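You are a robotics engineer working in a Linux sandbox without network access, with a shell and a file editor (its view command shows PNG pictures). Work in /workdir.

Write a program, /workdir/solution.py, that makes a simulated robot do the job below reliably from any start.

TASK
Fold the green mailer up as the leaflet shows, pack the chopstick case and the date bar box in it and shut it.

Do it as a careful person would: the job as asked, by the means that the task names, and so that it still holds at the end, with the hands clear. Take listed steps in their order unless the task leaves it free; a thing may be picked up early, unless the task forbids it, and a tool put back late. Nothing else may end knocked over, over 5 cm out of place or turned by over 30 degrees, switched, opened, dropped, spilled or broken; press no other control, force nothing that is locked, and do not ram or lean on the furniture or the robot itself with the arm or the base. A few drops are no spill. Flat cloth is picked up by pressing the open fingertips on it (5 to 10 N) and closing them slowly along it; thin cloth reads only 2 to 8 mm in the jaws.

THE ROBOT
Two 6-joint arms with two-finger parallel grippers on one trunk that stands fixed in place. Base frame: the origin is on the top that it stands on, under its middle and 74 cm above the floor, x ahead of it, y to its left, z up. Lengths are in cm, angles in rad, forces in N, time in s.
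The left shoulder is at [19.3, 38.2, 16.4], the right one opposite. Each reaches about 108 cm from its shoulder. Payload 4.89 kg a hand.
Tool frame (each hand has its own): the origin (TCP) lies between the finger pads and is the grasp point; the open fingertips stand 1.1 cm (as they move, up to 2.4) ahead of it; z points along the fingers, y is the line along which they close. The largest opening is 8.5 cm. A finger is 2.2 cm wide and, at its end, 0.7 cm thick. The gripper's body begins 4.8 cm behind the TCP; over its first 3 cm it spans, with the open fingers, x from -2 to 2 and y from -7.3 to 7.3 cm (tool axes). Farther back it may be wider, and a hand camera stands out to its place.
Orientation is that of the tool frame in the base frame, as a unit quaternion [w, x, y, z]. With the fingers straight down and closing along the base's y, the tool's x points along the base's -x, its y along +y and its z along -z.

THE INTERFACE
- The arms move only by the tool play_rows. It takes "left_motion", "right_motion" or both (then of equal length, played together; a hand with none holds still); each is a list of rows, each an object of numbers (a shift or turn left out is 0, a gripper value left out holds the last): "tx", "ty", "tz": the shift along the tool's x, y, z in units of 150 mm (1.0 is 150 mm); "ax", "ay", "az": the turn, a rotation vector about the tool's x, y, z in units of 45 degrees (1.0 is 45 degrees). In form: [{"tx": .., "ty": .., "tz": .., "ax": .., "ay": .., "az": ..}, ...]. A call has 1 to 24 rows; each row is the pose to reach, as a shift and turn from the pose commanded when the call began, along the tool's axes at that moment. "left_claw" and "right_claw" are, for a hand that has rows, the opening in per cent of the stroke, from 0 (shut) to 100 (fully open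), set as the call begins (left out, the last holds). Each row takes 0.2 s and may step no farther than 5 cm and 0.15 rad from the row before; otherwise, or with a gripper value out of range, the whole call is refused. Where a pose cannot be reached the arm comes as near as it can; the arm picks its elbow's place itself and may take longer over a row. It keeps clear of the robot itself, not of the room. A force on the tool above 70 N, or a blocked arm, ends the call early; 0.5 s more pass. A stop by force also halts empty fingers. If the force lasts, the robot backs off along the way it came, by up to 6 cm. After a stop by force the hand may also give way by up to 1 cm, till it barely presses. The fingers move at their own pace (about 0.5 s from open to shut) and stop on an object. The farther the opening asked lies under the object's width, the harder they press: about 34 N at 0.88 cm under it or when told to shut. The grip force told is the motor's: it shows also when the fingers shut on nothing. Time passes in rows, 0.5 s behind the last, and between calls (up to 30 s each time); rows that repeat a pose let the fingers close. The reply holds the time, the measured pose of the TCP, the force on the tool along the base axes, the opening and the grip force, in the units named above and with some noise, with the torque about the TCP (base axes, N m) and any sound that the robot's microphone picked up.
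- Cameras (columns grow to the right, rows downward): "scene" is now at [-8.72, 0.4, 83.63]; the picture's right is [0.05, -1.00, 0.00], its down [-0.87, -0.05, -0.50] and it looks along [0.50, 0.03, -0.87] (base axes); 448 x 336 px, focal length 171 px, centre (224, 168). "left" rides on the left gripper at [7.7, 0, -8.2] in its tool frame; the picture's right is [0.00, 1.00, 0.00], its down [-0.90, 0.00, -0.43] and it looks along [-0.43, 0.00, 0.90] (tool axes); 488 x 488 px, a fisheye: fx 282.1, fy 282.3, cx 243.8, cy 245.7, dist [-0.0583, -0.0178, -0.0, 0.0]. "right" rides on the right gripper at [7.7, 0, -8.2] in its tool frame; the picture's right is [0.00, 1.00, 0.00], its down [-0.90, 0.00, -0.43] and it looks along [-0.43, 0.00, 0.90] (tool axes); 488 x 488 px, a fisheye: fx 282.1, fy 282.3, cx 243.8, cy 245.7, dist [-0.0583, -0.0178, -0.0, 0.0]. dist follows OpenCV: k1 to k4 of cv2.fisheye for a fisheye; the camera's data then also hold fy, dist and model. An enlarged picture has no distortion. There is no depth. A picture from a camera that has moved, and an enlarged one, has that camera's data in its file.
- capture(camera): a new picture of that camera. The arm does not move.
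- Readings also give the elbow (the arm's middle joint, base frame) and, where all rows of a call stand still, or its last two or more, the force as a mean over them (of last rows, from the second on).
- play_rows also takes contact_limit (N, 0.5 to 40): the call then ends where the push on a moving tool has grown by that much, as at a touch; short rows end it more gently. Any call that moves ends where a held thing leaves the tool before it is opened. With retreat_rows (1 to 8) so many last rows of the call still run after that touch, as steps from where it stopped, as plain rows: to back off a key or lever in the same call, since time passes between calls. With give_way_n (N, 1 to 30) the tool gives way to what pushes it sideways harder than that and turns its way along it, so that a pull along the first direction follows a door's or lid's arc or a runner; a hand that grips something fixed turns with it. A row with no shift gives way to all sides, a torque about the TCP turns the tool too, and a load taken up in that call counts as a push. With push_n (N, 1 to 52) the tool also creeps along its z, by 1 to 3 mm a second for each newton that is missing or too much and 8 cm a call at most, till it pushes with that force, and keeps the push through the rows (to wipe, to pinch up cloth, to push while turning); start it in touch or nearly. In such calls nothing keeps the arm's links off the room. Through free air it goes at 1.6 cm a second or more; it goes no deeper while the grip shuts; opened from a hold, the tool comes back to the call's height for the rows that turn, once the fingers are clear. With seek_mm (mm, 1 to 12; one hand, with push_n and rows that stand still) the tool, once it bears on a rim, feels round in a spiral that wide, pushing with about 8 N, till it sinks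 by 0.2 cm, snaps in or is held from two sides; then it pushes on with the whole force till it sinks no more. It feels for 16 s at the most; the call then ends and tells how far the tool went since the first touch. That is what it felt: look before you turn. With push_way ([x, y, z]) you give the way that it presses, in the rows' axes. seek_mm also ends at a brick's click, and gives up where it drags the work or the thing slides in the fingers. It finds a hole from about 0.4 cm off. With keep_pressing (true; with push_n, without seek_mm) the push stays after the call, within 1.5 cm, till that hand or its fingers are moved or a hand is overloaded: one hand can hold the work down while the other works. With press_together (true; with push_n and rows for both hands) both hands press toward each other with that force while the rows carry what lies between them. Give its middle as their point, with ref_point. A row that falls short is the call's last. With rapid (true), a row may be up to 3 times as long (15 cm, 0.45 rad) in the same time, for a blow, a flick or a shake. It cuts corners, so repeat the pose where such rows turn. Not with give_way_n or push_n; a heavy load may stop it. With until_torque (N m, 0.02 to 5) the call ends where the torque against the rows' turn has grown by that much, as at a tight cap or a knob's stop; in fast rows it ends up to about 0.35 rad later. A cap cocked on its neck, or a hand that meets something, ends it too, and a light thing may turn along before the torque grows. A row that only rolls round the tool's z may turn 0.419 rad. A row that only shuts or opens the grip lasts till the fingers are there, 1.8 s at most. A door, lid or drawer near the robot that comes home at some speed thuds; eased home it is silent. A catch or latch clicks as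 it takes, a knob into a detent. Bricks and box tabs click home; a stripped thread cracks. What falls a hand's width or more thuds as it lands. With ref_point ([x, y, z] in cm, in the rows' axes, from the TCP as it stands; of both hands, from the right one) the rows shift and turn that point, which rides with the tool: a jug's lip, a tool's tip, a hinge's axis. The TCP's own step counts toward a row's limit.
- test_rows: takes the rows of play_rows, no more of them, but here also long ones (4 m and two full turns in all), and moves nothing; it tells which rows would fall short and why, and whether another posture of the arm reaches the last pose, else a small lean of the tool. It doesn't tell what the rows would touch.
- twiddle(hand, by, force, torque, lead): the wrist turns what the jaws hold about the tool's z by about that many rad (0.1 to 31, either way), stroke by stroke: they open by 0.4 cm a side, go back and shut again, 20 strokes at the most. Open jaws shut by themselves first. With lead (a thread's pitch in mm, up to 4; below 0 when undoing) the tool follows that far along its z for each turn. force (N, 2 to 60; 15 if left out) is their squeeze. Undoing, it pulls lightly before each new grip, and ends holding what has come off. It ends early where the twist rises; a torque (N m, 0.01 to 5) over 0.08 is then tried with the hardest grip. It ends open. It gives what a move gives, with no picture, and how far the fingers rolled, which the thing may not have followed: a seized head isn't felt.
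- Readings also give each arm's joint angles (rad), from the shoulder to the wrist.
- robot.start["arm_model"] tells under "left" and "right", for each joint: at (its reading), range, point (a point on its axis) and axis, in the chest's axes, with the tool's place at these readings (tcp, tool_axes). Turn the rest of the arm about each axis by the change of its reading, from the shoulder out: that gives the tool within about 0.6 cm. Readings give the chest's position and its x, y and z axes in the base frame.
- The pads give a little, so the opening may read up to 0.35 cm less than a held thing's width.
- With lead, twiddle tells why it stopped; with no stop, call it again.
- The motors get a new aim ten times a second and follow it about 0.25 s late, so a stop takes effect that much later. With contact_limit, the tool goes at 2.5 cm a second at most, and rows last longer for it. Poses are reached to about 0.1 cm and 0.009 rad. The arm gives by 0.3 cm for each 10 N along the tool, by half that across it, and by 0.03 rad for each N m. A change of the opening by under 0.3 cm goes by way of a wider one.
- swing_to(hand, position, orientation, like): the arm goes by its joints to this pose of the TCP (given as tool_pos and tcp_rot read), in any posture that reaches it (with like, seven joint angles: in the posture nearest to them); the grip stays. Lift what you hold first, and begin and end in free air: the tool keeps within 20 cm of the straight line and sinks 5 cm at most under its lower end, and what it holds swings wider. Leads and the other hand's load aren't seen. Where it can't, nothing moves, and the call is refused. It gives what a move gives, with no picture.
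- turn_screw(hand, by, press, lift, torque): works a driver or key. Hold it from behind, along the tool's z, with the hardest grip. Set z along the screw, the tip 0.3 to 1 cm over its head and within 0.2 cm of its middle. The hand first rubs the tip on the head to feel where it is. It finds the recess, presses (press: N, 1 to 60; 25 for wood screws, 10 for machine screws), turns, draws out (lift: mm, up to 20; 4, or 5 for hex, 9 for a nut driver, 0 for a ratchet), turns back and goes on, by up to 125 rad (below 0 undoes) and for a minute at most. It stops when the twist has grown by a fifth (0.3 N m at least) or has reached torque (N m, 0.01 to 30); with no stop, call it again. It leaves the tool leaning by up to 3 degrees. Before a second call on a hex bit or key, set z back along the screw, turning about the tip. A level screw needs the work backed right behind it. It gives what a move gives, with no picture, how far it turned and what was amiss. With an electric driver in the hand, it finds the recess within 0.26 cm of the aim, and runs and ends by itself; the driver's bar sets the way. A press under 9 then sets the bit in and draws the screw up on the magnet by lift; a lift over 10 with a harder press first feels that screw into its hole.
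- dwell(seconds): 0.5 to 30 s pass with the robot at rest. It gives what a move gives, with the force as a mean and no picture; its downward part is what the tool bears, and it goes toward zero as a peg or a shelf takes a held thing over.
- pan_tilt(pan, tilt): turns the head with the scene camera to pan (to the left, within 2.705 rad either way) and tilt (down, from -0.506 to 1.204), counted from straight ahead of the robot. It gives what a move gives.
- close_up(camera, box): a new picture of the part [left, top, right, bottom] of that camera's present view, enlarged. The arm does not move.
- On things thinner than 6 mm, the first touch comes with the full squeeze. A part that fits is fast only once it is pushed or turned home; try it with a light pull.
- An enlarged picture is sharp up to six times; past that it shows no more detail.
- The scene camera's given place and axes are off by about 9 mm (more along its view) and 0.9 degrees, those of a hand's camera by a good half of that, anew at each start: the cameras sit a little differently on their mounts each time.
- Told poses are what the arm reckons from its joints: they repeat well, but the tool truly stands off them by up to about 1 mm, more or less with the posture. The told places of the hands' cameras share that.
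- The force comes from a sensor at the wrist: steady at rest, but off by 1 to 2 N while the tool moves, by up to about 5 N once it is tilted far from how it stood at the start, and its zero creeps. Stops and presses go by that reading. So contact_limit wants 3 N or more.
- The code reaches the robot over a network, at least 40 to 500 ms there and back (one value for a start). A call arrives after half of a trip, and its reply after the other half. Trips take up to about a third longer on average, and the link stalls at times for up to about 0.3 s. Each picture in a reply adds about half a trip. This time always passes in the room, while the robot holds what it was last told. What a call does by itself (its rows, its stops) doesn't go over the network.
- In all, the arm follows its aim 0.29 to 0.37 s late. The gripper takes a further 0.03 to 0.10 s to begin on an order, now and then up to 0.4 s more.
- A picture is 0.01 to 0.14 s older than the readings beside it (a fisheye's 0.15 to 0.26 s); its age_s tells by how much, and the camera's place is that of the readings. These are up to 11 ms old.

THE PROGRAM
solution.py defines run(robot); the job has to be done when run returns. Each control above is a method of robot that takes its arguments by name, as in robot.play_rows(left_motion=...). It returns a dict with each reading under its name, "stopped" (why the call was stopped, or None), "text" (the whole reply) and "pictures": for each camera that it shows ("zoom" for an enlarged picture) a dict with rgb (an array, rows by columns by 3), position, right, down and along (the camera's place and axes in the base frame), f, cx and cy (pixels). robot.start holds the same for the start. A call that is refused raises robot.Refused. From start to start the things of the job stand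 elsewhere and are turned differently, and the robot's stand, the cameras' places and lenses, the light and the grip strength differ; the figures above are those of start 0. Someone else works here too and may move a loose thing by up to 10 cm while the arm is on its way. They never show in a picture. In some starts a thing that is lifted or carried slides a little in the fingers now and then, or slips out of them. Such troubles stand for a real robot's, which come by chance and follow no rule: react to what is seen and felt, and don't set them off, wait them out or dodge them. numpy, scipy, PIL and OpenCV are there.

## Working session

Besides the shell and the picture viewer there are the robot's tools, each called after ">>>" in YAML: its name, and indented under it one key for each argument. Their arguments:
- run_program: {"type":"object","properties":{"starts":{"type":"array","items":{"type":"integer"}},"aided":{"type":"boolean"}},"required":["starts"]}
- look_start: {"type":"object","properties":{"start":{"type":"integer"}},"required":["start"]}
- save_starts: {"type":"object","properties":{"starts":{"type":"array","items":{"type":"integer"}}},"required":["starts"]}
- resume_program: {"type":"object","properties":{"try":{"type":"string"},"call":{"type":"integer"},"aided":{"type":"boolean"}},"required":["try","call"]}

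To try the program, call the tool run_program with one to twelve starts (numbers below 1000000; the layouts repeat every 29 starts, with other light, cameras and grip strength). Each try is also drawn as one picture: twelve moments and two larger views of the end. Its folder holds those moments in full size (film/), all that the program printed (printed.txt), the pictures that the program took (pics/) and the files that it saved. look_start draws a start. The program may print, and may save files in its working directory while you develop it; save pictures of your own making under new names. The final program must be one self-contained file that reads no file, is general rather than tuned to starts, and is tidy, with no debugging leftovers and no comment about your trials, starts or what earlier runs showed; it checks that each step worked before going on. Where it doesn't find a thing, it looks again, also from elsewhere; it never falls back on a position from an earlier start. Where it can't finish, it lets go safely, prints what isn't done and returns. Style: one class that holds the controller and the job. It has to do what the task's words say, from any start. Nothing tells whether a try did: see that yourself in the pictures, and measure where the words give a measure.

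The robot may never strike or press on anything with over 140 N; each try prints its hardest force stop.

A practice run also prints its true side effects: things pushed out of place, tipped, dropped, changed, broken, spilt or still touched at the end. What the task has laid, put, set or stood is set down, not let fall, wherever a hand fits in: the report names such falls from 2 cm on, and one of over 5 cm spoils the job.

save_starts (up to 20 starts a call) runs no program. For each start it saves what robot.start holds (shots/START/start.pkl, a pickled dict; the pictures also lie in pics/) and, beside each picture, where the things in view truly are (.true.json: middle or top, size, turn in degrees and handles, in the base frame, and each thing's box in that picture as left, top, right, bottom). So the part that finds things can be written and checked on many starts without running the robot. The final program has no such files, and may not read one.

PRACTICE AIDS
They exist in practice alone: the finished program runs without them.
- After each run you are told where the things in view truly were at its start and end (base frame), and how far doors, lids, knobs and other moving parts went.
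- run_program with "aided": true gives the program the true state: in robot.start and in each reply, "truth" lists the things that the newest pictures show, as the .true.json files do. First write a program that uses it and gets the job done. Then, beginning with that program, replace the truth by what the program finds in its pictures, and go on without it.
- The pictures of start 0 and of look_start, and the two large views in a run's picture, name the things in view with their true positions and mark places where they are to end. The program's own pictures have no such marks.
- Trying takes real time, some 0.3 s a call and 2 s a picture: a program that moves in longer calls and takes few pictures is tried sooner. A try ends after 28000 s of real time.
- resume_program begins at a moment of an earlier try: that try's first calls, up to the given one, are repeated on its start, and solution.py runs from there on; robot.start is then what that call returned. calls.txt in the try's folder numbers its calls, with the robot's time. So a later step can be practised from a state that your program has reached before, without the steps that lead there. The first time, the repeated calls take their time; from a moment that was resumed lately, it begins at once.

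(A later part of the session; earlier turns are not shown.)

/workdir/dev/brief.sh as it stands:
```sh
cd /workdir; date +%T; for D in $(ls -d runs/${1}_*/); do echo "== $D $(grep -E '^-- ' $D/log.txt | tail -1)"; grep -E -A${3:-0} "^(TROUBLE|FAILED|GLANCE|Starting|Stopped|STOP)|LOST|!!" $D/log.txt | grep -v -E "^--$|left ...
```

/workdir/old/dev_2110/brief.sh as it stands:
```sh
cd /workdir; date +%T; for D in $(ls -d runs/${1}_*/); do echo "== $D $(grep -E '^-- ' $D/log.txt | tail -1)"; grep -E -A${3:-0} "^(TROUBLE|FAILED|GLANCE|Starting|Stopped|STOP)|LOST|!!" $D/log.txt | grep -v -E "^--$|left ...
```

>>> run_program:
  starts: [73,81,83,60,71,68,69,72,78,84,67,80]
  aided: true

```text
start 73: the program ran to its end; ended at 1047 s after 480 calls; force stops 0; side effects: none; picture: runs/047_start73/film.png
truly, at the start (base frame, cm): green mailer middle [10.0, -17.4, 0.2], turned -99.0 degrees; chopstick case middle [23.6, 12.8, 1.0], turned -168.0 degrees; green mailer inside top [10.4, -17.4, 0.3], turned -99.0 degrees; date bar box middle [19.9, -43.7, 1.0], turned 68.0 degrees; leaflet middle [53.7, -24.9, 13.3], turned -94.0 degrees; green mailer tuck flap middle [38.3, -21.9, 0.2], turned to -0.0 degrees (shut 90.0, open 0.0); green mailer left lid wing middle [31.1, -8.9, 0.2], turned to 0.0 degrees (shut 90.0, open 0.0); green mailer lid middle [29.1, -20.4, 0.2], turned to -0.0 degrees (shut 90.0, open 0.0); green mailer left back ear middle [21.6, -6.2, 0.2], turned to 0.0 degrees (shut 90.0, open 0.0); green mailer right lid wing middle [27.4, -32.0, 0.2], turned to 0.0 degrees (shut 90.0, open 0.0); green mailer back wall middle [19.7, -18.9, 0.2], turned to -0.0 degrees (shut 90.0, open 0.0)
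truly, at the end (base frame, cm): green mailer left wall top middle [29.5, -10.2, 6.9], turned to 90.2 degrees (shut 90.0, open 0.0); green mailer right wall top middle [28.0, 9.8, 6.9], turned to 90.0 degrees (shut 90.0, open 0.0); green mailer left outer wall middle [29.5, -10.5, 3.5], turned to 89.6 degrees (shut 90.0, open 0.0); green mailer left lid wing middle [29.0, -9.5, 4.1], turned to 88.1 degrees (shut 90.0, open 0.0); green mailer left inner wall middle [29.5, -9.9, 3.6], turned to 90.2 degrees (shut 90.0, open 0.0); green mailer right outer wall middle [28.0, 10.1, 3.5], turned to 89.6 degrees (shut 90.0, open 0.0); green mailer right lid wing middle [27.6, 9.0, 4.1], turned to 88.1 degrees (shut 90.0, open 0.0); green mailer right inner wall middle [28.0, 9.5, 3.6], turned to 90.4 degrees (shut 90.0, open 0.0); leaflet middle [54.3, -25.1, 13.3], turned -95.0 degrees; green mailer lid middle [28.3, -0.2, 6.6], turned to 94.6 degrees (shut 90.0, open 0.0); green mailer front wall middle [35.2, 0.3, 3.5], turned to 89.6 degrees (shut 90.0, open 0.0); green mailer tuck flap middle [34.7, 0.3, 3.4], turned to 84.7 degrees (shut 90.0, open 0.0); green mailer back wall middle [22.2, -0.7, 3.5], turned to 87.5 degrees (shut 90.0, open 0.0); mug middle [57.5, 37.0, 4.8], turned -102.0 degrees
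truly, parts that move: green mailer tuck flap turns from 90 (shut) to 0 (open) degrees: -0 at the start, -2.4 to 106.1 on the way, 84.7 at the end; green mailer left lid wing turns from 90 (shut) to 0 (open) degrees: 0 at the start, -5.8 to 96.1 on the way, 88.1 at the end; green mailer lid turns from 90 (shut) to 0 (open) degrees: -0 at the start, -0.2 to 96 on the way, 94.6 at the end; green mailer left back ear turns from 90 (shut) to 0 (open) degrees: 0 at the start, 0 to 159.1 on the way, 89.5 at the end; green mailer right lid wing turns from 90 (shut) to 0 (open) degrees: 0 at the start, -5.8 to 95.5 on the way, 88.1 at the end; green mailer back wall turns from 90 (shut) to 0 (open) degrees: -0 at the start, -0 to 125.4 on the way, 87.5 at the end; green mailer right back ear turns from 90 (shut) to 0 (open) degrees: 0 at the start, 0 to 152 on the way, 89.5 at the end; green mailer right outer wall turns from 90 (shut) to 0 (open) degrees: 0 at the start, -0.1 to 90.5 on the way, 89.6 at the end

start 81: the program ran to its end; ended at 882 s after 453 calls; force stops 0; side effects: none; picture: runs/047_start81/film.png
truly, at the start (base frame, cm): green mailer middle [11.6, -23.3, 0.2], turned -94.0 degrees; chopstick case middle [20.2, 17.4, 1.0], turned 71.0 degrees; green mailer inside top [12.0, -23.4, 0.3], turned -94.0 degrees; date bar box middle [25.2, -52.0, 1.0], turned 32.0 degrees; leaflet middle [55.1, -20.4, 13.3], turned -89.0 degrees; green mailer left lid wing middle [31.8, -13.1, 0.2], turned to 0.0 degrees (shut 90.0, open 0.0); green mailer tuck flap middle [40.1, -25.4, 0.2], turned to -0.0 degrees (shut 90.0, open 0.0); green mailer left back ear middle [22.1, -11.2, 0.2], turned to 0.0 degrees (shut 90.0, open 0.0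); green mailer lid middle [30.9, -24.7, 0.2], turned to -0.0 degrees (shut 90.0, open 0.0); green mailer left inner wall middle [13.1, -2.4, 0.2], turned to 0.0 degrees (shut 90.0, open 0.0); green mailer back wall middle [21.3, -24.0, 0.2], turned to -0.0 degrees (shut 90.0, open 0.0); green mailer left wall top middle [12.8, -6.0, 0.2], turned to 0.0 degrees (shut 90.0, open 0.0); green mailer left outer wall middle [12.6, -9.7, 0.2], turned to 0.0 degrees (shut 90.0, open 0.0)
truly, at the end (base frame, cm): green mailer left wall top middle [29.2, -10.1, 6.9], turned to 89.8 degrees (shut 90.0, open 0.0); green mailer right wall top middle [28.3, 9.9, 6.9], turned to 89.9 degrees (shut 90.0, open 0.0); green mailer left outer wall middle [29.2, -10.5, 3.5], turned to 89.6 degrees (shut 90.0, open 0.0); green mailer left lid wing middle [28.8, -9.4, 4.1], turned to 88.1 degrees (shut 90.0, open 0.0); green mailer left inner wall middle [29.2, -9.8, 3.6], turned to 90.6 degrees (shut 90.0, open 0.0); green mailer right outer wall middle [28.3, 10.2, 3.5], turned to 89.6 degrees (shut 90.0, open 0.0); green mailer right lid wing middle [28.0, 9.1, 4.1], turned to 88.1 degrees (shut 90.0, open 0.0); green mailer right inner wall middle [28.3, 9.6, 3.6], turned to 90.5 degrees (shut 90.0, open 0.0); leaflet middle [55.5, -20.4, 13.3], turned -90.0 degrees; green mailer lid middle [28.4, -0.1, 6.6], turned to 93.7 degrees (shut 90.0, open 0.0); green mailer front wall middle [35.1, 0.2, 3.5], turned to 90.0 degrees (shut 90.0, open 0.0); green mailer tuck flap middle [34.7, 0.1, 3.4], turned to 85.6 degrees (shut 90.0, open 0.0); green mailer back wall middle [22.3, -0.4, 3.5], turned to 88.3 degrees (shut 90.0, open 0.0); mug middle [57.5, 37.0, 4.8], turned -102.0 degrees
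truly, parts that move: green mailer left lid wing turns from 90 (shut) to 0 (open) degrees: 0 at the start, -3 to 96.1 on the way, 88.1 at the end; green mailer tuck flap turns from 90 (shut) to 0 (open) degrees: -0 at the start, -1.4 to 107.6 on the way, 85.6 at the end; green mailer left back ear turns from 90 (shut) to 0 (open) degrees: 0 at the start, 0 to 150.7 on the way, 89.5 at the end; green mailer lid turns from 90 (shut) to 0 (open) degrees: -0 at the start, -0.5 to 96.8 on the way, 93.7 at the end; green mailer left inner wall turns from 90 (shut) to 0 (open) degrees: 0 at the start, 0 to 154.2 on the way, 90.6 at the end; green mailer back wall turns from 90 (shut) to 0 (open) degrees: -0 at the start, -0 to 125.5 on the way, 88.3 at the end; green mailer left wall top turns from 90 (shut) to 0 (open) degrees: 0 at the start, 0 to 95 on the way, 89.8 at the end; green mailer left outer wall turns from 90 (shut) to 0 (open) degrees: 0 at the start, 0 to 90.4 on the way, 89.6 at the end

start 83: the program ran to its end; ended at 219 s after 168 calls; force stops 4, the hardest at 70 N; side effects: none; picture: runs/047_start83/film.png
truly, at the start (base frame, cm): green mailer middle [12.1, 18.0, 0.2], turned -99.0 degrees; chopstick case middle [28.0, 48.7, 1.0], turned 2.0 degrees; green mailer inside top [12.4, 18.0, 0.3], turned -99.0 degrees; date bar box middle [28.9, -9.3, 1.0], turned -10.0 degrees; leaflet middle [54.8, 12.0, 13.3], turned -92.0 degrees; green mailer tuck flap middle [40.3, 13.6, 0.2], turned to -0.0 degrees (shut 90.0, open 0.0); green mailer right lid wing middle [29.4, 3.5, 0.2], turned to 0.0 degrees (shut 90.0, open 0.0); green mailer lid middle [31.2, 15.0, 0.2], turned to -0.0 degrees (shut 90.0, open 0.0);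 green mailer left lid wing middle [33.1, 26.6, 0.2], turned to 0.0 degrees (shut 90.0, open 0.0); green mailer right back ear middle [19.6, 3.8, 0.2], turned to 0.0 degrees (shut 90.0, open 0.0); green mailer back wall middle [21.7, 16.5, 0.2], turned to -0.0 degrees (shut 90.0, open 0.0); green mailer left back ear middle [23.5, 29.3, 0.2], turned to 0.0 degrees (shut 90.0, open 0.0); green mailer right outer wall middle [9.9, 4.5, 0.2], turned to 0.0 degrees (shut 90.0, open 0.0)
truly, at the end (base frame, cm): green mailer middle [16.3, -7.3, 0.2], turned -23.0 degrees; chopstick case middle [28.0, 48.7, 1.0], turned 2.0 degrees; green mailer inside top [16.4, -6.9, 0.3], turned -23.0 degrees; date bar box middle [29.2, -35.1, 1.0], turned 0.0 degrees; leaflet middle [54.8, 12.0, 13.3], turned -92.0 degrees; green mailer right inner wall middle [35.6, -15.6, 0.2], turned to 0.0 degrees (shut 90.0, open 0.0); green mailer right wall top middle [32.2, -14.2, 0.2], turned to -0.0 degrees (shut 90.0, open 0.0); green mailer tuck flap middle [27.7, 18.9, 0.2], turned to -0.0 degrees (shut 90.0, open 0.0); green mailer right outer wall middle [28.9, -12.7, 0.2], turned to 0.0 degrees (shut 90.0, open 0.0); green mailer right front ear middle [24.3, -21.2, 0.2], turned to 0.1 degrees (shut 90.0, open 0.0); green mailer right lid wing middle [34.8, 5.9, 0.2], turned to 0.1 degrees (shut 90.0, open 0.0); green mailer lid middle [24.0, 10.5, 0.2], turned to 0.0 degrees (shut 90.0, open 0.0); green mailer right back ear middle [31.9, -3.6, 0.2], turned to 0.1 degrees (shut 90.0, open 0.0); green mailer left lid wing middle [13.3, 15.2, 0.2], turned to 0.3 degrees (shut 90.0, open 0.0); green mailer front wall middle [12.4, -16.2, 0.2], turned to 0.0 degrees (shut 90.0, open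 0.0); chocolate bar middle [57.5, -41.0, 0.7], turned -78.0 degrees
truly, parts that move: green mailer tuck flap turns from 90 (shut) to 0 (open) degrees: -0 at the start, -0 to -0 on the way, -0 at the end; green mailer right lid wing turns from 90 (shut) to 0 (open) degrees: 0 at the start, 0 to 0.1 on the way, 0.1 at the end; green mailer lid turns from 90 (shut) to 0 (open) degrees: -0 at the start, -0 to 0.1 on the way, 0 at the end; green mailer left lid wing turns from 90 (shut) to 0 (open) degrees: 0 at the start, 0 to 0.3 on the way, 0.3 at the end; green mailer right back ear turns from 90 (shut) to 0 (open) degrees: 0 at the start, 0 to 0.1 on the way, 0.1 at the end; green mailer back wall turns from 90 (shut) to 0 (open) degrees: -0 at the start, -0.1 to -0 on the way, -0 at the end; green mailer left back ear turns from 90 (shut) to 0 (open) degrees: 0 at the start, 0 to 0.4 on the way, 0.3 at the end; green mailer right outer wall turns from 90 (shut) to 0 (open) degrees: 0 at the start, 0 to 0.1 on the way, 0 at the end

start 60: the program ran to its end; ended at 793 s after 417 calls; force stops 0; side effects: none; picture: runs/047_start60/film.png
truly, at the start (base frame, cm): green mailer middle [24.6, -4.5, 0.2], turned 110.0 degrees; chopstick case middle [22.0, -38.6, 1.0], turned -6.0 degrees; green mailer inside top [24.2, -4.7, 0.3], turned 110.0 degrees; date bar box middle [8.9, 26.8, 1.0], turned 23.0 degrees; green mailer front wall middle [33.7, -1.3, 0.2], turned to 0.0 degrees (shut 90.0, open 0.0); green mailer right front ear middle [29.3, 10.8, 0.2], turned to -0.0 degrees (shut 90.0, open 0.0); green mailer left front ear middle [37.9, -13.4, 0.2], turned to -0.0 degrees (shut 90.0, open 0.0)
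truly, at the end (base frame, cm): green mailer right wall top middle [32.9, 10.2, 6.8], turned to 91.2 degrees (shut 90.0, open 0.0); green mailer left wall top middle [31.5, -9.8, 6.8], turned to 91.3 degrees (shut 90.0, open 0.0); green mailer right outer wall middle [33.0, 10.5, 3.5], turned to 89.6 degrees (shut 90.0, open 0.0); green mailer right lid wing middle [32.7, 9.5, 4.1], turned to 88.1 degrees (shut 90.0, open 0.0); green mailer right inner wall middle [32.9, 9.9, 3.5], turned to 89.2 degrees (shut 90.0, open 0.0); green mailer left outer wall middle [31.5, -10.1, 3.5], turned to 89.6 degrees (shut 90.0, open 0.0); green mailer left lid wing middle [31.4, -9.1, 4.1], turned to 88.1 degrees (shut 90.0, open 0.0); green mailer left inner wall middle [31.5, -9.5, 3.5], turned to 89.1 degrees (shut 90.0, open 0.0); green mailer lid middle [32.1, 0.2, 6.6], turned to 92.1 degrees (shut 90.0, open 0.0); green mailer front wall middle [38.7, -0.3, 3.5], turned to 88.3 degrees (shut 90.0, open 0.0); green mailer tuck flap middle [38.3, -0.2, 3.4], turned to 87.3 degrees (shut 90.0, open 0.0); green mailer back wall middle [25.8, 0.6, 3.5], turned to 90.0 degrees (shut 90.0, open 0.0)
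truly, parts that move: green mailer front wall turns from 90 (shut) to 0 (open) degrees: 0 at the start, 0 to 140.6 on the way, 88.3 at the end; green mailer right front ear turns from 90 (shut) to 0 (open) degrees: -0 at the start, -11.7 to 159.7 on the way, 89.6 at the end; green mailer left front ear turns from 90 (shut) to 0 (open) degrees: -0 at the start, -11.7 to 160.5 on the way, 89.6 at the end; green mailer left inner wall turns from 90 (shut) to 0 (open) degrees: 0 at the start, 0 to 154.2 on the way, 89.1 at the end; green mailer left wall top turns from 90 (shut) to 0 (open) degrees: 0 at the start, 0 to 97 on the way, 91.3 at the end; green mailer left outer wall turns from 90 (shut) to 0 (open) degrees: 0 at the start, -0.1 to 90.4 on the way, 89.6 at the end; green mailer left back ear turns from 90 (shut) to 0 (open) degrees: 0 at the start, 0 to 148.8 on the way, 89.6 at the end; green mailer right inner wall turns from 90 (shut) to 0 (open) degrees: 0 at the start, -0.1 to 154.3 on the way, 89.2 at the end

start 71: the program ran to its end; ended at 806 s after 432 calls; force stops 0; side effects: none; picture: runs/047_start71/film.png
truly, at the start (base frame, cm): green mailer middle [26.2, 4.2, 0.2], turned 107.0 degrees; chopstick case middle [20.8, -36.7, 1.0], turned 30.0 degrees; green mailer inside top [25.8, 4.1, 0.3], turned 107.0 degrees; date bar box middle [4.8, 26.1, 1.0], turned 28.0 degrees; green mailer left front ear middle [39.1, -5.3, 0.2], turned to -0.0 degrees (shut 90.0, open 0.0); green mailer left inner wall middle [32.3, -15.9, 0.2], turned to 0.0 degrees (shut 90.0, open 0.0); green mailer left wall top middle [31.2, -12.4, 0.2], turned to 0.0 degrees (shut 90.0, open 0.0); green mailer left outer wall middle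 [30.2, -8.9, 0.2], turned to 0.0 degrees (shut 90.0, open 0.0)
truly, at the end (base frame, cm): green mailer right wall top middle [34.7, 9.9, 6.9], turned to 89.8 degrees (shut 90.0, open 0.0); green mailer left wall top middle [34.0, -10.1, 6.9], turned to 90.0 degrees (shut 90.0, open 0.0); green mailer right outer wall middle [34.7, 10.2, 3.5], turned to 89.6 degrees (shut 90.0, open 0.0); green mailer right lid wing middle [34.3, 9.2, 4.1], turned to 88.1 degrees (shut 90.0, open 0.0); green mailer left outer wall middle [34.0, -10.5, 3.5], turned to 89.6 degrees (shut 90.0, open 0.0); green mailer right inner wall middle [34.7, 9.6, 3.6], turned to 90.6 degrees (shut 90.0, open 0.0); green mailer left lid wing middle [33.7, -9.4, 4.1], turned to 88.1 degrees (shut 90.0, open 0.0); green mailer left inner wall middle [34.0, -9.8, 3.6], turned to 90.4 degrees (shut 90.0, open 0.0); green mailer lid middle [34.0, -0.1, 6.6], turned to 94.0 degrees (shut 90.0, open 0.0); green mailer front wall middle [40.7, -0.3, 3.5], turned to 90.2 degrees (shut 90.0, open 0.0); green mailer tuck flap middle [40.3, -0.3, 3.4], turned to 85.3 degrees (shut 90.0, open 0.0); green mailer back wall middle [27.9, 0.1, 3.5], turned to 88.1 degrees (shut 90.0, open 0.0)
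truly, parts that move: green mailer left front ear turns from 90 (shut) to 0 (open) degrees: -0 at the start, -10.6 to 160 on the way, 89.5 at the end; green mailer left inner wall turns from 90 (shut) to 0 (open) degrees: 0 at the start, 0 to 154.3 on the way, 90.4 at the end; green mailer left wall top turns from 90 (shut) to 0 (open) degrees: 0 at the start, -0.3 to 94.9 on the way, 90 at the end; green mailer left outer wall turns from 90 (shut) to 0 (open) degrees: 0 at the start, -0.1 to 90.4 on the way, 89.6 at the end; green mailer right front ear turns from 90 (shut) to 0 (open) degrees: -0 at the start, -10.6 to 160.7 on the way, 89.6 at the end; green mailer right inner wall turns from 90 (shut) to 0 (open) degrees: 0 at the start, 0 to 154.2 on the way, 90.6 at the end; green mailer right wall top turns from 90 (shut) to 0 (open) degrees: 0 at the start, -0.1 to 94.9 on the way, 89.8 at the end; green mailer right outer wall turns from 90 (shut) to 0 (open) degrees: 0 at the start, -0.1 to 90.4 on the way, 89.6 at the end

start 68: the program ran to its end; ended at 717 s after 405 calls; force stops 0; side effects: none; picture: runs/047_start68/film.png
truly, at the start (base frame, cm): green mailer middle [22.9, 7.7, 0.2], turned 82.0 degrees; chopstick case middle [6.3, -20.8, 1.0], turned -78.0 degrees; green mailer inside top [22.5, 7.7, 0.3], turned 82.0 degrees; date bar box middle [24.0, 44.3, 1.0], turned 54.0 degrees; green mailer front wall middle [32.6, 6.3, 0.2], turned to 0.0 degrees (shut 90.0, open 0.0); green mailer left front ear middle [30.6, -6.4, 0.2], turned to -0.0 degrees (shut 90.0, open 0.0); green mailer right front ear middle [34.3, 19.0, 0.2], turned to -0.0 degrees (shut 90.0, open 0.0); orange lipstick middle [10.0, 122.0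, 3.2], turned 90.0 degrees; green mailer left outer wall middle [21.0, -5.9, 0.2], turned to 0.0 degrees (shut 90.0, open 0.0); green mailer left wall top middle [20.5, -9.5, 0.2], turned to 0.0 degrees (shut 90.0, open 0.0)
truly, at the end (base frame, cm): green mailer right wall top middle [31.0, 10.4, 6.8], turned to 91.2 degrees (shut 90.0, open 0.0); green mailer left wall top middle [29.0, -9.6, 6.8], turned to 91.1 degrees (shut 90.0, open 0.0); green mailer left front ear middle [32.7, -9.9, 3.5], turned to 89.5 degrees (shut 90.0, open 0.0); green mailer right outer wall middle [31.0, 10.7, 3.5], turned to 89.6 degrees (shut 90.0, open 0.0); green mailer right lid wing middle [30.8, 9.6, 4.1], turned to 88.1 degrees (shut 90.0, open 0.0); green mailer right inner wall middle [31.0, 10.0, 3.5], turned to 89.2 degrees (shut 90.0, open 0.0); green mailer left outer wall middle [29.0, -9.9, 3.5], turned to 89.6 degrees (shut 90.0, open 0.0); green mailer left lid wing middle [29.0, -8.8, 4.1], turned to 88.1 degrees (shut 90.0, open 0.0); green mailer left inner wall middle [29.1, -9.3, 3.5], turned to 89.3 degrees (shut 90.0, open 0.0); green mailer lid middle [29.9, 0.4, 6.6], turned to 91.9 degrees (shut 90.0, open 0.0); green mailer front wall middle [36.6, -0.3, 3.5], turned to 86.7 degrees (shut 90.0, open 0.0); green mailer tuck flap middle [36.1, -0.2, 3.4], turned to 87.6 degrees (shut 90.0, open 0.0); green mailer back wall middle [23.7, 1.0, 3.5], turned to 90.3 degrees (shut 90.0, open 0.0)
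truly, parts that move: green mailer front wall turns from 90 (shut) to 0 (open) degrees: 0 at the start, 0 to 140.3 on the way, 86.7 at the end; green mailer left front ear turns from 90 (shut) to 0 (open) degrees: -0 at the start, -11.2 to 158.4 on the way, 89.5 at the end; green mailer right front ear turns from 90 (shut) to 0 (open) degrees: -0 at the start, -11.2 to 158.1 on the way, 89.6 at the end; green mailer left outer wall turns from 90 (shut) to 0 (open) degrees: 0 at the start, -0.1 to 90.5 on the way, 89.6 at the end; green mailer left wall top turns from 90 (shut) to 0 (open) degrees: 0 at the start, -0.3 to 96.9 on the way, 91.1 at the end; green mailer right inner wall turns from 90 (shut) to 0 (open) degrees: 0 at the start, 0 to 154.2 on the way, 89.2 at the end; green mailer right wall top turns from 90 (shut) to 0 (open) degrees: 0 at the start, 0 to 97 on the way, 91.2 at the end; green mailer right outer wall turns from 90 (shut) to 0 (open) degrees: 0 at the start, -0.1 to 90.5 on the way, 89.6 at the end

start 69: the program ran to its end; ended at 679 s after 396 calls; force stops 0; side effects: none; picture: runs/047_start69/film.png
truly, at the start (base frame, cm): green mailer middle [26.2, -7.1, 0.2], turned 113.0 degrees; chopstick case middle [23.6, -37.5, 1.0], turned 165.0 degrees; green mailer inside top [25.9, -7.3, 0.3], turned 113.0 degrees; date bar box middle [19.5, 36.1, 1.0], turned -131.0 degrees; green mailer left inner wall middle [34.6, -26.4, 0.2], turned to 0.0 degrees (shut 90.0, open 0.0); green mailer left wall top middle [33.2, -23.1, 0.2], turned to 0.0 degrees (shut 90.0, open 0.0); green mailer left front ear middle [40.2, -15.1, 0.2], turned to -0.0 degrees (shut 90.0, open 0.0); green mailer left outer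 wall middle [31.7, -19.7, 0.2], turned to 0.0 degrees (shut 90.0, open 0.0)
truly, at the end (base frame, cm): green mailer right wall top middle [34.9, 10.0, 6.8], turned to 91.2 degrees (shut 90.0, open 0.0); green mailer left wall top middle [33.9, -10.0, 6.8], turned to 91.5 degrees (shut 90.0, open 0.0); green mailer right outer wall middle [34.9, 10.3, 3.5], turned to 89.6 degrees (shut 90.0, open 0.0); green mailer right lid wing middle [34.7, 9.2, 4.1], turned to 88.1 degrees (shut 90.0, open 0.0); green mailer right inner wall middle [34.8, 9.6, 3.5], turned to 89.2 degrees (shut 90.0, open 0.0); green mailer left outer wall middle [33.9, -10.4, 3.5], turned to 89.6 degrees (shut 90.0, open 0.0); green mailer left lid wing middle [33.8, -9.3, 4.1], turned to 88.1 degrees (shut 90.0, open 0.0); green mailer left inner wall middle [33.9, -9.7, 3.5], turned to 88.9 degrees (shut 90.0, open 0.0); green mailer lid middle [34.2, 0.0, 6.6], turned to 92.1 degrees (shut 90.0, open 0.0); green mailer front wall middle [40.9, -0.3, 3.5], turned to 88.6 degrees (shut 90.0, open 0.0); green mailer tuck flap middle [40.5, -0.3, 3.4], turned to 87.5 degrees (shut 90.0, open 0.0); green mailer back wall middle [28.0, 0.3, 3.5], turned to 90.1 degrees (shut 90.0, open 0.0)
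truly, parts that move: green mailer left inner wall turns from 90 (shut) to 0 (open) degrees: 0 at the start, 0 to 154.2 on the way, 88.9 at the end; green mailer left wall top turns from 90 (shut) to 0 (open) degrees: 0 at the start, 0 to 97 on the way, 91.5 at the end; green mailer left front ear turns from 90 (shut) to 0 (open) degrees: -0 at the start, -11.2 to 158.7 on the way, 89.5 at the end; green mailer left outer wall turns from 90 (shut) to 0 (open) degrees: 0 at the start, -0.1 to 90.4 on the way, 89.6 at the end; green mailer left back ear turns from 90 (shut) to 0 (open) degrees: 0 at the start, 0 to 149.9 on the way, 89.6 at the end; green mailer right front ear turns from 90 (shut) to 0 (open) degrees: -0 at the start, -11.2 to 159.2 on the way, 89.5 at the end; green mailer front wall turns from 90 (shut) to 0 (open) degrees: 0 at the start, 0 to 140.3 on the way, 88.6 at the end; green mailer left lid wing turns from 90 (shut) to 0 (open) degrees: 0 at the start, -9.5 to 96.3 on the way, 88.1 at the end

start 72: the program ran to its end; ended at 808 s after 397 calls; force stops 0; side effects: none; picture: runs/047_start72/film.png
truly, at the start (base frame, cm): green mailer middle [25.2, -12.0, 0.2], turned 98.0 degrees; chopstick case middle [29.8, -53.3, 1.0], turned 125.0 degrees; green mailer inside top [24.8, -12.0, 0.3], turned 98.0 degrees; date bar box middle [19.4, 31.2, 1.0], turned -180.0 degrees; green mailer left inner wall middle [28.0, -32.8, 0.2], turned to 0.0 degrees (shut 90.0, open 0.0); green mailer front wall middle [34.9, -10.7, 0.2], turned to 0.0 degrees (shut 90.0, open 0.0); green mailer right front ear middle [33.0, 2.0, 0.2], turned to -0.0 degrees (shut 90.0, open 0.0); green mailer left wall top middle [27.5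, -29.2, 0.2], turned to 0.0 degrees (shut 90.0, open 0.0); green mailer left front ear middle [36.5, -23.5, 0.2], turned to -0.0 degrees (shut 90.0, open 0.0); green mailer left outer wall middle [27.0, -25.6, 0.2], turned to 0.0 degrees (shut 90.0, open 0.0); green mailer right outer wall middle [23.4, 1.6, 0.2], turned to 0.0 degrees (shut 90.0, open 0.0); green mailer right wall top middle [22.9, 5.2, 0.2], turned to 0.0 degrees (shut 90.0, open 0.0); green mailer left back ear middle [17.4, -26.0, 0.2], turned to 0.0 degrees (shut 90.0, open 0.0); green mailer right inner wall middle [22.4, 8.8, 0.2], turned to 0.0 degrees (shut 90.0, open 0.0); green mailer back wall middle [15.5, -13.3, 0.2], turned to -0.0 degrees (shut 90.0, open 0.0); green mailer right back ear middle [14.0, -0.5, 0.2], turned to 0.0 degrees (shut 90.0, open 0.0)
truly, at the end (base frame, cm): green mailer right wall top middle [31.0, 10.0, 6.8], turned to 91.4 degrees (shut 90.0, open 0.0); green mailer left wall top middle [30.3, -10.0, 6.8], turned to 91.4 degrees (shut 90.0, open 0.0); green mailer right outer wall middle [31.1, 10.4, 3.5], turned to 89.6 degrees (shut 90.0, open 0.0); green mailer right lid wing middle [30.8, 9.3, 4.1], turned to 88.1 degrees (shut 90.0, open 0.0); green mailer right inner wall middle [31.0, 9.7, 3.5], turned to 89.0 degrees (shut 90.0, open 0.0); green mailer left outer wall middle [30.3, -10.3, 3.5], turned to 89.6 degrees (shut 90.0, open 0.0); green mailer left lid wing middle [30.1, -9.3, 4.1], turned to 88.1 degrees (shut 90.0, open 0.0); green mailer left inner wall middle [30.3, -9.7, 3.5], turned to 89.0 degrees (shut 90.0, open 0.0); green mailer lid middle [30.5, 0.0, 6.6], turned to 92.7 degrees (shut 90.0, open 0.0); green mailer front wall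 middle [37.2, -0.2, 3.5], turned to 88.5 degrees (shut 90.0, open 0.0); green mailer tuck flap middle [36.7, -0.2, 3.4], turned to 86.7 degrees (shut 90.0, open 0.0); green mailer back wall middle [24.2, 0.3, 3.5], turned to 89.4 degrees (shut 90.0, open 0.0)
truly, parts that move: green mailer left inner wall turns from 90 (shut) to 0 (open) degrees: 0 at the start, 0 to 154.2 on the way, 89 at the end; green mailer front wall turns from 90 (shut) to 0 (open) degrees: 0 at the start, 0 to 139.8 on the way, 88.5 at the end; green mailer right front ear turns from 90 (shut) to 0 (open) degrees: -0 at the start, -10 to 158.6 on the way, 89.5 at the end; green mailer left wall top turns from 90 (shut) to 0 (open) degrees: 0 at the start, -0.2 to 97 on the way, 91.4 at the end; green mailer left front ear turns from 90 (shut) to 0 (open) degrees: -0 at the start, -10 to 159.4 on the way, 89.5 at the end; green mailer left outer wall turns from 90 (shut) to 0 (open) degrees: 0 at the start, -0.1 to 90.4 on the way, 89.6 at the end; green mailer right outer wall turns from 90 (shut) to 0 (open) degrees: 0 at the start, -0.1 to 90.5 on the way, 89.6 at the end; green mailer right wall top turns from 90 (shut) to 0 (open) degrees: 0 at the start, 0 to 96.9 on the way, 91.4 at the end

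start 78: the program ran to its end; ended at 803 s after 438 calls; force stops 0; side effects: none; picture: runs/047_start78/film.png
truly, at the start (base frame, cm): green mailer middle [23.8, 7.0, 0.2], turned 107.0 degrees; chopstick case middle [1.2, -23.1, 1.0], turned -142.0 degrees; green mailer inside top [23.4, 6.9, 0.3], turned 107.0 degrees; date bar box middle [20.3, 39.0, 1.0], turned 98.0 degrees; green mailer left front ear middle [36.7, -2.5, 0.2], turned to -0.0 degrees (shut 90.0, open 0.0); green mailer front wall middle [33.1, 9.8, 0.2], turned to 0.0 degrees (shut 90.0, open 0.0); green mailer left outer wall middle [27.8, -6.1, 0.2], turned to 0.0 degrees (shut 90.0, open 0.0); green mailer left wall top middle [28.9, -9.6, 0.2], turned to 0.0 degrees (shut 90.0, open 0.0); green mailer left inner wall middle [29.9, -13.1, 0.2], turned to 0.0 degrees (shut 90.0, open 0.0); green mailer right front ear middle [29.3, 22.1, 0.2], turned to -0.0 degrees (shut 90.0, open 0.0); green mailer left back ear middle [18.3, -8.1, 0.2], turned to 0.0 degrees (shut 90.0, open 0.0); green mailer back wall middle [14.5, 4.2, 0.2], turned to -0.0 degrees (shut 90.0, open 0.0); green mailer right outer wall middle [19.8, 20.1, 0.2], turned to 0.0 degrees (shut 90.0, open 0.0); green mailer right wall top middle [18.7, 23.7, 0.2], turned to 0.0 degrees (shut 90.0, open 0.0)
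truly, at the end (base frame, cm): green mailer right wall top middle [31.7, 10.2, 6.8], turned to 90.9 degrees (shut 90.0, open 0.0); green mailer left wall top middle [30.4, -9.8, 6.9], turned to 90.8 degrees (shut 90.0, open 0.0); green mailer right outer wall middle [31.8, 10.6, 3.5], turned to 89.6 degrees (shut 90.0, open 0.0); green mailer right lid wing middle [31.5, 9.5, 4.1], turned to 88.1 degrees (shut 90.0, open 0.0); green mailer right inner wall middle [31.7, 9.9, 3.5], turned to 89.4 degrees (shut 90.0, open 0.0); green mailer left outer wall middle [30.4, -10.1, 3.5], turned to 89.6 degrees (shut 90.0, open 0.0); green mailer left lid wing middle [30.3, -9.0, 4.1], turned to 88.1 degrees (shut 90.0, open 0.0); green mailer left inner wall middle [30.4, -9.4, 3.5], turned to 89.6 degrees (shut 90.0, open 0.0); green mailer lid middle [30.9, 0.2, 6.6], turned to 92.2 degrees (shut 90.0, open 0.0); green mailer front wall middle [37.6, -0.2, 3.5], turned to 87.8 degrees (shut 90.0, open 0.0); green mailer tuck flap middle [37.1, -0.2, 3.4], turned to 87.3 degrees (shut 90.0, open 0.0); green mailer back wall middle [24.7, 0.7, 3.5], turned to 89.9 degrees (shut 90.0, open 0.0)
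truly, parts that move: green mailer left front ear turns from 90 (shut) to 0 (open) degrees: -0 at the start, -10.4 to 160.5 on the way, 89.5 at the end; green mailer front wall turns from 90 (shut) to 0 (open) degrees: 0 at the start, 0 to 140 on the way, 87.8 at the end; green mailer left outer wall turns from 90 (shut) to 0 (open) degrees: 0 at the start, -0.1 to 90.4 on the way, 89.6 at the end; green mailer left wall top turns from 90 (shut) to 0 (open) degrees: 0 at the start, -0.1 to 96.8 on the way, 90.8 at the end; green mailer left inner wall turns from 90 (shut) to 0 (open) degrees: 0 at the start, 0 to 154.2 on the way, 89.6 at the end; green mailer right front ear turns from 90 (shut) to 0 (open) degrees: -0 at the start, -10.4 to 159.6 on the way, 89.6 at the end; green mailer left back ear turns from 90 (shut) to 0 (open) degrees: 0 at the start, 0 to 149.7 on the way, 89.6 at the end; green mailer back wall turns from 90 (shut) to 0 (open) degrees: -0 at the start, -0 to 124.7 on the way, 89.9 at the end

start 84: the program ran to its end; ended at 775 s after 421 calls; force stops 0; side effects: none; picture: runs/047_start84/film.png
truly, at the start (base frame, cm): green mailer middle [21.6, 3.8, 0.2], turned 92.0 degrees; chopstick case middle [19.6, -33.0, 1.0], turned -61.0 degrees; green mailer inside top [21.2, 3.8, 0.3], turned 92.0 degrees; date bar box middle [31.7, 33.7, 1.0], turned 55.0 degrees; green mailer left front ear middle [31.8, -8.6, 0.2], turned to -0.0 degrees (shut 90.0, open 0.0); green mailer right front ear middle [30.7, 17.1, 0.2], turned to -0.0 degrees (shut 90.0, open 0.0); green mailer front wall middle [31.4, 4.3, 0.2], turned to 0.0 degrees (shut 90.0, open 0.0); green mailer left inner wall middle [22.5, -17.2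, 0.2], turned to -0.0 degrees (shut 90.0, open 0.0); green mailer left wall top middle [22.4, -13.5, 0.2], turned to -0.0 degrees (shut 90.0, open 0.0); green mailer right inner wall middle [20.7, 24.8, 0.2], turned to 0.0 degrees (shut 90.0, open 0.0); green mailer left outer wall middle [22.2, -9.8, 0.2], turned to 0.0 degrees (shut 90.0, open 0.0)
truly, at the end (base frame, cm): green mailer right wall top middle [31.3, 10.1, 6.9], turned to 90.0 degrees (shut 90.0, open 0.0); green mailer left wall top middle [30.5, -10.0, 6.9], turned to 89.9 degrees (shut 90.0, open 0.0); green mailer right outer wall middle [31.3, 10.4, 3.5], turned to 89.6 degrees (shut 90.0, open 0.0); green mailer right lid wing middle [30.9, 9.3, 4.1], turned to 88.1 degrees (shut 90.0, open 0.0); green mailer right inner wall middle [31.3, 9.7, 3.6], turned to 90.4 degrees (shut 90.0, open 0.0); green mailer left outer wall middle [30.5, -10.3, 3.5], turned to 89.6 degrees (shut 90.0, open 0.0); green mailer left lid wing middle [30.1, -9.2, 4.1], turned to 88.1 degrees (shut 90.0, open 0.0); green mailer left inner wall middle [30.5, -9.6, 3.6], turned to 90.5 degrees (shut 90.0, open 0.0); green mailer lid middle [30.5, 0.1, 6.6], turned to 94.1 degrees (shut 90.0, open 0.0); green mailer front wall middle [37.3, -0.2, 3.5], turned to 89.9 degrees (shut 90.0, open 0.0); green mailer tuck flap middle [36.8, -0.2, 3.4], turned to 85.3 degrees (shut 90.0, open 0.0); green mailer back wall middle [24.4, 0.3, 3.5], turned to 88.0 degrees (shut 90.0, open 0.0)
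truly, parts that move: green mailer left front ear turns from 90 (shut) to 0 (open) degrees: -0 at the start, -11.4 to 160.2 on the way, 89.6 at the end; green mailer right front ear turns from 90 (shut) to 0 (open) degrees: -0 at the start, -11.4 to 159.7 on the way, 89.6 at the end; green mailer front wall turns from 90 (shut) to 0 (open) degrees: 0 at the start, 0 to 140.4 on the way, 89.9 at the end; green mailer left inner wall turns from 90 (shut) to 0 (open) degrees: -0 at the start, -0 to 154.2 on the way, 90.5 at the end; green mailer left wall top turns from 90 (shut) to 0 (open) degrees: -0 at the start, -0.2 to 95 on the way, 89.9 at the end; green mailer right inner wall turns from 90 (shut) to 0 (open) degrees: 0 at the start, 0 to 154.2 on the way, 90.4 at the end; green mailer left outer wall turns from 90 (shut) to 0 (open) degrees: 0 at the start, -0.1 to 90.4 on the way, 89.6 at the end; green mailer right wall top turns from 90 (shut) to 0 (open) degrees: 0 at the start, -0.1 to 95 on the way, 90 at the end

start 67: the program ran to its end; ended at 767 s after 395 calls; force stops 0; side effects: none; picture: runs/047_start67/film.png
truly, at the start (base frame, cm): green mailer middle [24.8, 11.2, 0.2], turned 94.0 degrees; chopstick case middle [8.2, -22.8, 1.0], turned -163.0 degrees; green mailer inside top [24.4, 11.2, 0.3], turned 94.0 degrees; date bar box middle [26.0, 46.2, 1.0], turned 144.0 degrees; green mailer left front ear middle [35.4, -0.9, 0.2], turned to -0.0 degrees (shut 90.0, open 0.0); green mailer front wall middle [34.5, 11.9, 0.2], turned to 0.0 degrees (shut 90.0, open 0.0); green mailer left outer wall middle [25.9, -2.5, 0.2], turned to 0.0 degrees (shut 90.0, open 0.0); green mailer left wall top middle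 [26.2, -6.1, 0.2], turned to 0.0 degrees (shut 90.0, open 0.0); green mailer right front ear middle [33.5, 24.8, 0.2], turned to -0.0 degrees (shut 90.0, open 0.0); green mailer left inner wall middle [26.4, -9.8, 0.2], turned to 0.0 degrees (shut 90.0, open 0.0); green mailer right outer wall middle [23.8, 24.9, 0.2], turned to 0.0 degrees (shut 90.0, open 0.0); green mailer left back ear middle [16.2, -2.4, 0.2], turned to 0.0 degrees (shut 90.0, open 0.0); orange lipstick middle [15.0, 127.0, 3.2], turned 90.0 degrees; green mailer back wall middle [15.1, 10.5, 0.2], turned to -0.0 degrees (shut 90.0, open 0.0); green mailer right wall top middle [23.5, 28.5, 0.2], turned to 0.0 degrees (shut 90.0, open 0.0)
truly, at the end (base frame, cm): green mailer right wall top middle [31.1, 10.3, 6.8], turned to 91.1 degrees (shut 90.0, open 0.0); green mailer left wall top middle [29.4, -9.7, 6.8], turned to 91.1 degrees (shut 90.0, open 0.0); green mailer right outer wall middle [31.1, 10.6, 3.5], turned to 89.6 degrees (shut 90.0, open 0.0); green mailer right lid wing middle [30.8, 9.6, 4.1], turned to 88.1 degrees (shut 90.0, open 0.0); green mailer right inner wall middle [31.1, 10.0, 3.5], turned to 89.3 degrees (shut 90.0, open 0.0); green mailer left outer wall middle [29.4, -10.0, 3.5], turned to 89.6 degrees (shut 90.0, open 0.0); green mailer left lid wing middle [29.3, -8.9, 4.1], turned to 88.1 degrees (shut 90.0, open 0.0); green mailer left inner wall middle [29.5, -9.4, 3.5], turned to 89.3 degrees (shut 90.0, open 0.0); green mailer lid middle [30.1, 0.3, 6.6], turned to 92.7 degrees (shut 90.0, open 0.0); green mailer front wall middle [36.8, -0.2, 3.5], turned to 87.9 degrees (shut 90.0, open 0.0); green mailer tuck flap middle [36.3, -0.2, 3.4], turned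 to 86.7 degrees (shut 90.0, open 0.0); green mailer back wall middle [23.9, 0.8, 3.5], turned to 89.4 degrees (shut 90.0, open 0.0)
truly, parts that move: green mailer left front ear turns from 90 (shut) to 0 (open) degrees: -0 at the start, -9.8 to 160.6 on the way, 89.5 at the end; green mailer front wall turns from 90 (shut) to 0 (open) degrees: 0 at the start, 0 to 139.7 on the way, 87.9 at the end; green mailer left outer wall turns from 90 (shut) to 0 (open) degrees: 0 at the start, 0 to 90.5 on the way, 89.6 at the end; green mailer left wall top turns from 90 (shut) to 0 (open) degrees: 0 at the start, 0 to 97 on the way, 91.1 at the end; green mailer right front ear turns from 90 (shut) to 0 (open) degrees: -0 at the start, -9.8 to 160.2 on the way, 89.6 at the end; green mailer left inner wall turns from 90 (shut) to 0 (open) degrees: 0 at the start, 0 to 154.2 on the way, 89.3 at the end; green mailer right outer wall turns from 90 (shut) to 0 (open) degrees: 0 at the start, -0.1 to 90.4 on the way, 89.6 at the end; green mailer left back ear turns from 90 (shut) to 0 (open) degrees: 0 at the start, 0 to 150.6 on the way, 89.6 at the end

start 80: the program ran to its end; ended at 813 s after 404 calls; force stops 0; side effects: none; picture: runs/047_start80/film.png
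truly, at the start (base frame, cm): green mailer middle [25.7, -3.5, 0.2], turned 67.0 degrees; chopstick case middle [34.0, -40.0, 1.0], turned -105.0 degrees; green mailer inside top [25.4, -3.3, 0.3], turned 67.0 degrees; date bar box middle [14.2, 26.4, 1.0], turned 20.0 degrees; green mailer right front ear middle [39.6, 4.7, 0.2], turned to -0.0 degrees (shut 90.0, open 0.0); green mailer right inner wall middle [33.8, 15.9, 0.2], turned to 0.0 degrees (shut 90.0, open 0.0); green mailer right wall top middle [32.4, 12.6, 0.2], turned to 0.0 degrees (shut 90.0, open 0.0); green mailer right outer wall middle [31.0, 9.2, 0.2], turned to 0.0 degrees (shut 90.0, open 0.0); green mailer left front ear middle [29.7, -19.0, 0.2], turned to -0.0 degrees (shut 90.0, open 0.0); green mailer front wall middle [34.7, -7.2, 0.2], turned to 0.0 degrees (shut 90.0, open 0.0)
truly, at the end (base frame, cm): green mailer right wall top middle [34.6, 10.5, 6.8], turned to 91.4 degrees (shut 90.0, open 0.0); green mailer left wall top middle [33.3, -9.5, 6.8], turned to 91.3 degrees (shut 90.0, open 0.0); green mailer right outer wall middle [34.6, 10.8, 3.5], turned to 89.6 degrees (shut 90.0, open 0.0); green mailer right lid wing middle [34.4, 9.7, 4.1], turned to 88.1 degrees (shut 90.0, open 0.0); green mailer right inner wall middle [34.6, 10.1, 3.5], turned to 89.0 degrees (shut 90.0, open 0.0); green mailer left outer wall middle [33.3, -9.9, 3.5], turned to 89.6 degrees (shut 90.0, open 0.0); green mailer left lid wing middle [33.2, -8.8, 4.1], turned to 88.1 degrees (shut 90.0, open 0.0); green mailer left inner wall middle [33.3, -9.2, 3.5], turned to 89.1 degrees (shut 90.0, open 0.0); green mailer lid middle [33.8, 0.5, 6.6], turned to 92.1 degrees (shut 90.0, open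 0.0); green mailer front wall middle [40.5, 0.0, 3.5], turned to 86.8 degrees (shut 90.0, open 0.0); green mailer tuck flap middle [40.0, 0.1, 3.4], turned to 87.4 degrees (shut 90.0, open 0.0); green mailer back wall middle [27.6, 0.9, 3.5], turned to 90.1 degrees (shut 90.0, open 0.0)
truly, parts that move: green mailer right front ear turns from 90 (shut) to 0 (open) degrees: -0 at the start, -10.4 to 159.8 on the way, 89.5 at the end; green mailer right inner wall turns from 90 (shut) to 0 (open) degrees: 0 at the start, 0 to 154.3 on the way, 89 at the end; green mailer right wall top turns from 90 (shut) to 0 (open) degrees: 0 at the start, -0.1 to 97 on the way, 91.4 at the end; green mailer right outer wall turns from 90 (shut) to 0 (open) degrees: 0 at the start, -0.1 to 90.4 on the way, 89.6 at the end; green mailer left front ear turns from 90 (shut) to 0 (open) degrees: -0 at the start, -10.4 to 159.3 on the way, 89.5 at the end; green mailer front wall turns from 90 (shut) to 0 (open) degrees: 0 at the start, 0 to 140 on the way, 86.8 at the end; green mailer left wall top turns from 90 (shut) to 0 (open) degrees: 0 at the start, 0 to 97 on the way, 91.3 at the end; green mailer left inner wall turns from 90 (shut) to 0 (open) degrees: 0 at the start, 0 to 154.3 on the way, 89.1 at the end
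```

```bash
cd /workdir; bash dev/brief.sh 047 170 0 7; grep -H -E "NOCLICK" runs/047_*/log.txt | cut -c1-120; for k in 73 81 83; do grep -E "squeeze" runs/047_start$k/log.txt | cut -c1-70; done
```

```text
00:31:31
== runs/047_start60/ -- 13 done t=792.4
== runs/047_start67/ -- 13 done t=765.6
GLANCE t=669 ag 1.00 moved 0.6 err [0.11 0.62]0.4 [(125,0)] t+:85/78 t-:85/77
== runs/047_start68/ -- 13 done t=716.2
GLANCE t=675 ag 0.96 moved 1.2 err [0.01 1.36]1.2 [(65,3)] flap:42/55 t+:85/94 i+:95/86 t-:85/94
== runs/047_start69/ -- 13 done t=679.0
== runs/047_start71/ -- 13 done t=805.1
== runs/047_start72/ -- 13 done t=806.9
GLANCE t=704 ag 1.00 moved 0.5 err [-0.19 0.74]-0.3 [(125,0)] t+:85/77
== runs/047_start73/ -- 13 done t=1045.0
 !! the right wrist leant on something,up to 5 N 
 !! the right wrist leant on something,up to 6 N 
== runs/047_start78/ -- 13 done t=802.3
== runs/047_start80/ -- 13 done t=811.2
== runs/047_start81/ -- 13 done t=880.6
 !! the right wrist leant on something,up to 5 N 
 !! the right wrist leant on something,up to 7 N 
== runs/047_start83/ -- 1 done t=58.0
STOP stopped in row 7 (right hand):the force on the tool passed its limit at 70 N (the readings are from after the
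Starting a step again:a move of both hands was cut short
TROUBLE t=78 [fold_walls:1027,turn_round:914,haul:904,slide:875,go_both:394,must:265]
STOP stopped in row 9 (right hand):the force on the tool passed its limit at 70 N (the readings are from after the
Starting a step again:a move of both hands was cut short
TROUBLE t=108 [fold_walls:1027,turn_round:914,haul:904,slide:875,go_both:394,must:265]
STOP stopped in row 8 (right hand):the force on the tool passed its limit at 70 N (the readings are from after the
== runs/047_start84/ -- 13 done t=774.0
runs/047_start78/log.txt:NOCLICK 0.8  l [10.   2.2  2.1] F [ 7.  9. 52.] w 1.05
squeeze gap -0.1 0.6843673695539778 4.478149857614305
squeeze gap -0.1 1.15189765129141 6.277173216209944
squeeze gap -0.2 0.7554201060088892 6.6519919317623195
squeeze gap -0.1 0.3491957520142806 3.9975838602404155
squeeze gap -0.1 0.08525113018842803 4.90445114701337
squeeze gap -0.1 1.4994835399908297 7.049337497092543
squeeze gap -0.1 1.420202122345791 5.9670435590205155
squeeze gap -0.1 0.7716179503177228 5.720991070143201
squeeze gap -0.2 0.7018644902486597 7.2445410093607485
squeeze gap -0.1 0.7671370617923288 4.957854264348414
squeeze gap -0.1 -0.08768742913116591 4.068872124297922
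```

```bash
cd /workdir; sed -n '/-- 1 done/,$p' runs/047_start83/log.txt | sed -e 's/  */ /g' | cut -c1-150 | head -24; for d in runs/047_*; do echo $d $(grep LOOK $d/log.txt | tail -1 | sed -e 's/.*ag/ag/' -e 's/\[(.*)\]//' | cut -c1-120) '|' $(grep -E "inside" $d/log.txt | tail -2 | awk '{print $3,$5,$9,$10,$11}'); done
```

```text
-- 1 done t=58.0
squeeze gap -0.1 1.420202122345791 5.9670435590205155
STOP stopped in row 7 (right hand): the force on the tool passed its limit at 70 N (the readings are from after the
Starting a step again: a move of both hands was cut short
TROUBLE t=78 ['fold_walls:1027', 'turn_round:914', 'haul:904', 'slide:875', 'go_both:394', 'must:265']
 l [-9.8 26.9 -0. ] F [-0. -0. 0.] w 0.0
 r [ 9.9 26.8 -0. ] F [-1. 0. -0.] w 0.0
 t=78 err [0.4 0.19]1.1 
LOOK7 t=89 11.0 -4.9 267.4 err [-0.23 -0.39]-0.6 ag 0.98 [(356, 1), (167, 3), (227, 2)] front:-0/ back:0/0 
squeeze gap -0.1 0.7716179503177228 5.720991070143201
STOP stopped in row 9 (right hand): the force on the tool passed its limit at 70 N (the readings are from after the
Starting a step again: a move of both hands was cut short
TROUBLE t=108 ['fold_walls:1027', 'turn_round:914', 'haul:904', 'slide:875', 'go_both:394', 'must:265']
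 l [-9.6 26.9 -0. ] F [0. 0. 0.] w 0.0
 r [10.1 26.8 -0. ] F [-1. 1. 2.] w 0.0
 t=108 err [-0.25 -0.19]0.1 
LOOK8 t=118 10.9 -5.9 280.3 err [-0.31 -0.42]-0.7 ag 0.98 [(369, 4), (174, 3), (200, 0)] front:-0/ back:1/-0 
squeeze gap -0.2 0.7018644902486597 7.2445410093607485
LOOK9 t=149 16.0 -7.6 325.8 err [-0.35 -0.16]-1.2 ag 0.97 [(391, 0), (156, 4), (119, 4)] 
squeeze gap -0.1 0.7671370617923288 4.957854264348414
STOP stopped in row 8 (right hand): the force on the tool passed its limit at 70 N (the readings are from after the
Starting a step again: a move of both hands was cut short
TROUBLE t=166 ['fold_walls:1027', 'turn_round:916', 'haul:904', 'slide:875', 'go_both:394', 'must:265']
 l [19.5 7.3 -0. ] F [-0. 1. 0.] w 0.0
runs/047_start60 ag 0.98 front:91/88 back:90/90 lid:90/92 flap:90/87 t+:85/91 i+:95/89 w-:83/88 t-:85/91 i-:95/89 c [ 0.2 -2.2 1.3] 0 | yellow 1.00 err 0.25 0.00 red 0.97 err -0.04 -0.04
runs/047_start67 ag 0.96 front:93/88 back:90/89 lid:92/93 flap:89/87 t+:85/91 i+:95/89 t-:85/91 i-:95/89 c [ 0.1 -2.1 1.3] 0 | yellow 1.00 err 0.06 0.11 red 0.91 err 0.16 0.03
runs/047_start68 ag 0.97 front:92/87 back:90/90 lid:89/92 flap:90/88 t+:85/91 i+:95/89 t-:85/91 i-:95/89 c [-0. -1.7 1.3] 0 | yellow 1.00 err -0.02 -0.02 red 0.99 err 0.03 -0.12
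runs/047_start69 ag 1.00 front:92/89 back:91/90 lid:91/92 flap:89/88 t+:85/91 i+:95/89 t-:85/92 i-:95/89 c [-0.2 -2. 1.3] 0 | yellow 1.00 err 0.09 -0.01 red 0.99 err -0.08 -0.01
runs/047_start71 ag 1.00 front:94/90 back:88/88 lid:93/94 flap:90/85 w-:82/88 c [-0.4 -2.3 1.3] -1 d [-0.1 2.4 1.3] -1 | yellow 1.00 err 0.17 -0.01 red 0.94 err 0.09 -0.09
runs/047_start72 ag 1.00 front:92/88 back:89/89 lid:92/93 flap:89/87 t+:85/91 i+:95/89 t-:85/91 i-:95/89 c [-0. -2.3 1.3] 0 | yellow 0.98 err -0.02 -0.11 red 0.99 err 0.02 -0.11
runs/047_start73 ag 1.00 front:94/90 back:86/88 lid:91/95 flap:96/85 w+:83/88 w-:80/88 t-:85/90 c [-0.4 -2. 1.3] 0 d [0.1 3.6 1.3] 1 | yellow 1.00 err 0.05 -0.14 red 0.96 err -0.15 0.05
runs/047_start78 ag 0.96 front:93/88 back:90/90 lid:91/92 flap:89/87 t+:85/91 i+:95/89 t-:85/91 i-:95/90 c [ 0.1 -2.1 1.3] 0 | yellow 1.00 err 0.27 0.04 red 0.97 err -0.11 -1.74
runs/047_start80 ag 0.99 front:98/87 back:90/90 lid:88/92 flap:93/87 t+:85/91 i+:95/89 t-:85/91 i-:95/89 c [ 0. -1.9 1.3] 0 | yellow 1.00 err 0.21 0.11 red 0.93 err -0.05 -1.22
runs/047_start81 ag 0.95 front:94/90 back:87/88 lid:93/94 flap:89/86 w+:82/88 w-:81/88 c [-0.4 -2.2 1.3] 0 d [-0.1 3.5 1.3] 2 | yellow 1.00 err 0.00 -0.14 red 0.88 err 0.05 1.06
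runs/047_start83 ag 0.90 front:-1/0 back:1/ c [-12.1 55.9 1. ] 26 |
runs/047_start84 ag 1.00 front:94/90 back:88/88 lid:91/94 flap:94/85 c [ 0. -2. 1.3] 0 d [-0.2 2.7 1.3] 0 | yellow 1.00 err 0.03 0.10 red 0.96 err 0.16 0.01
```

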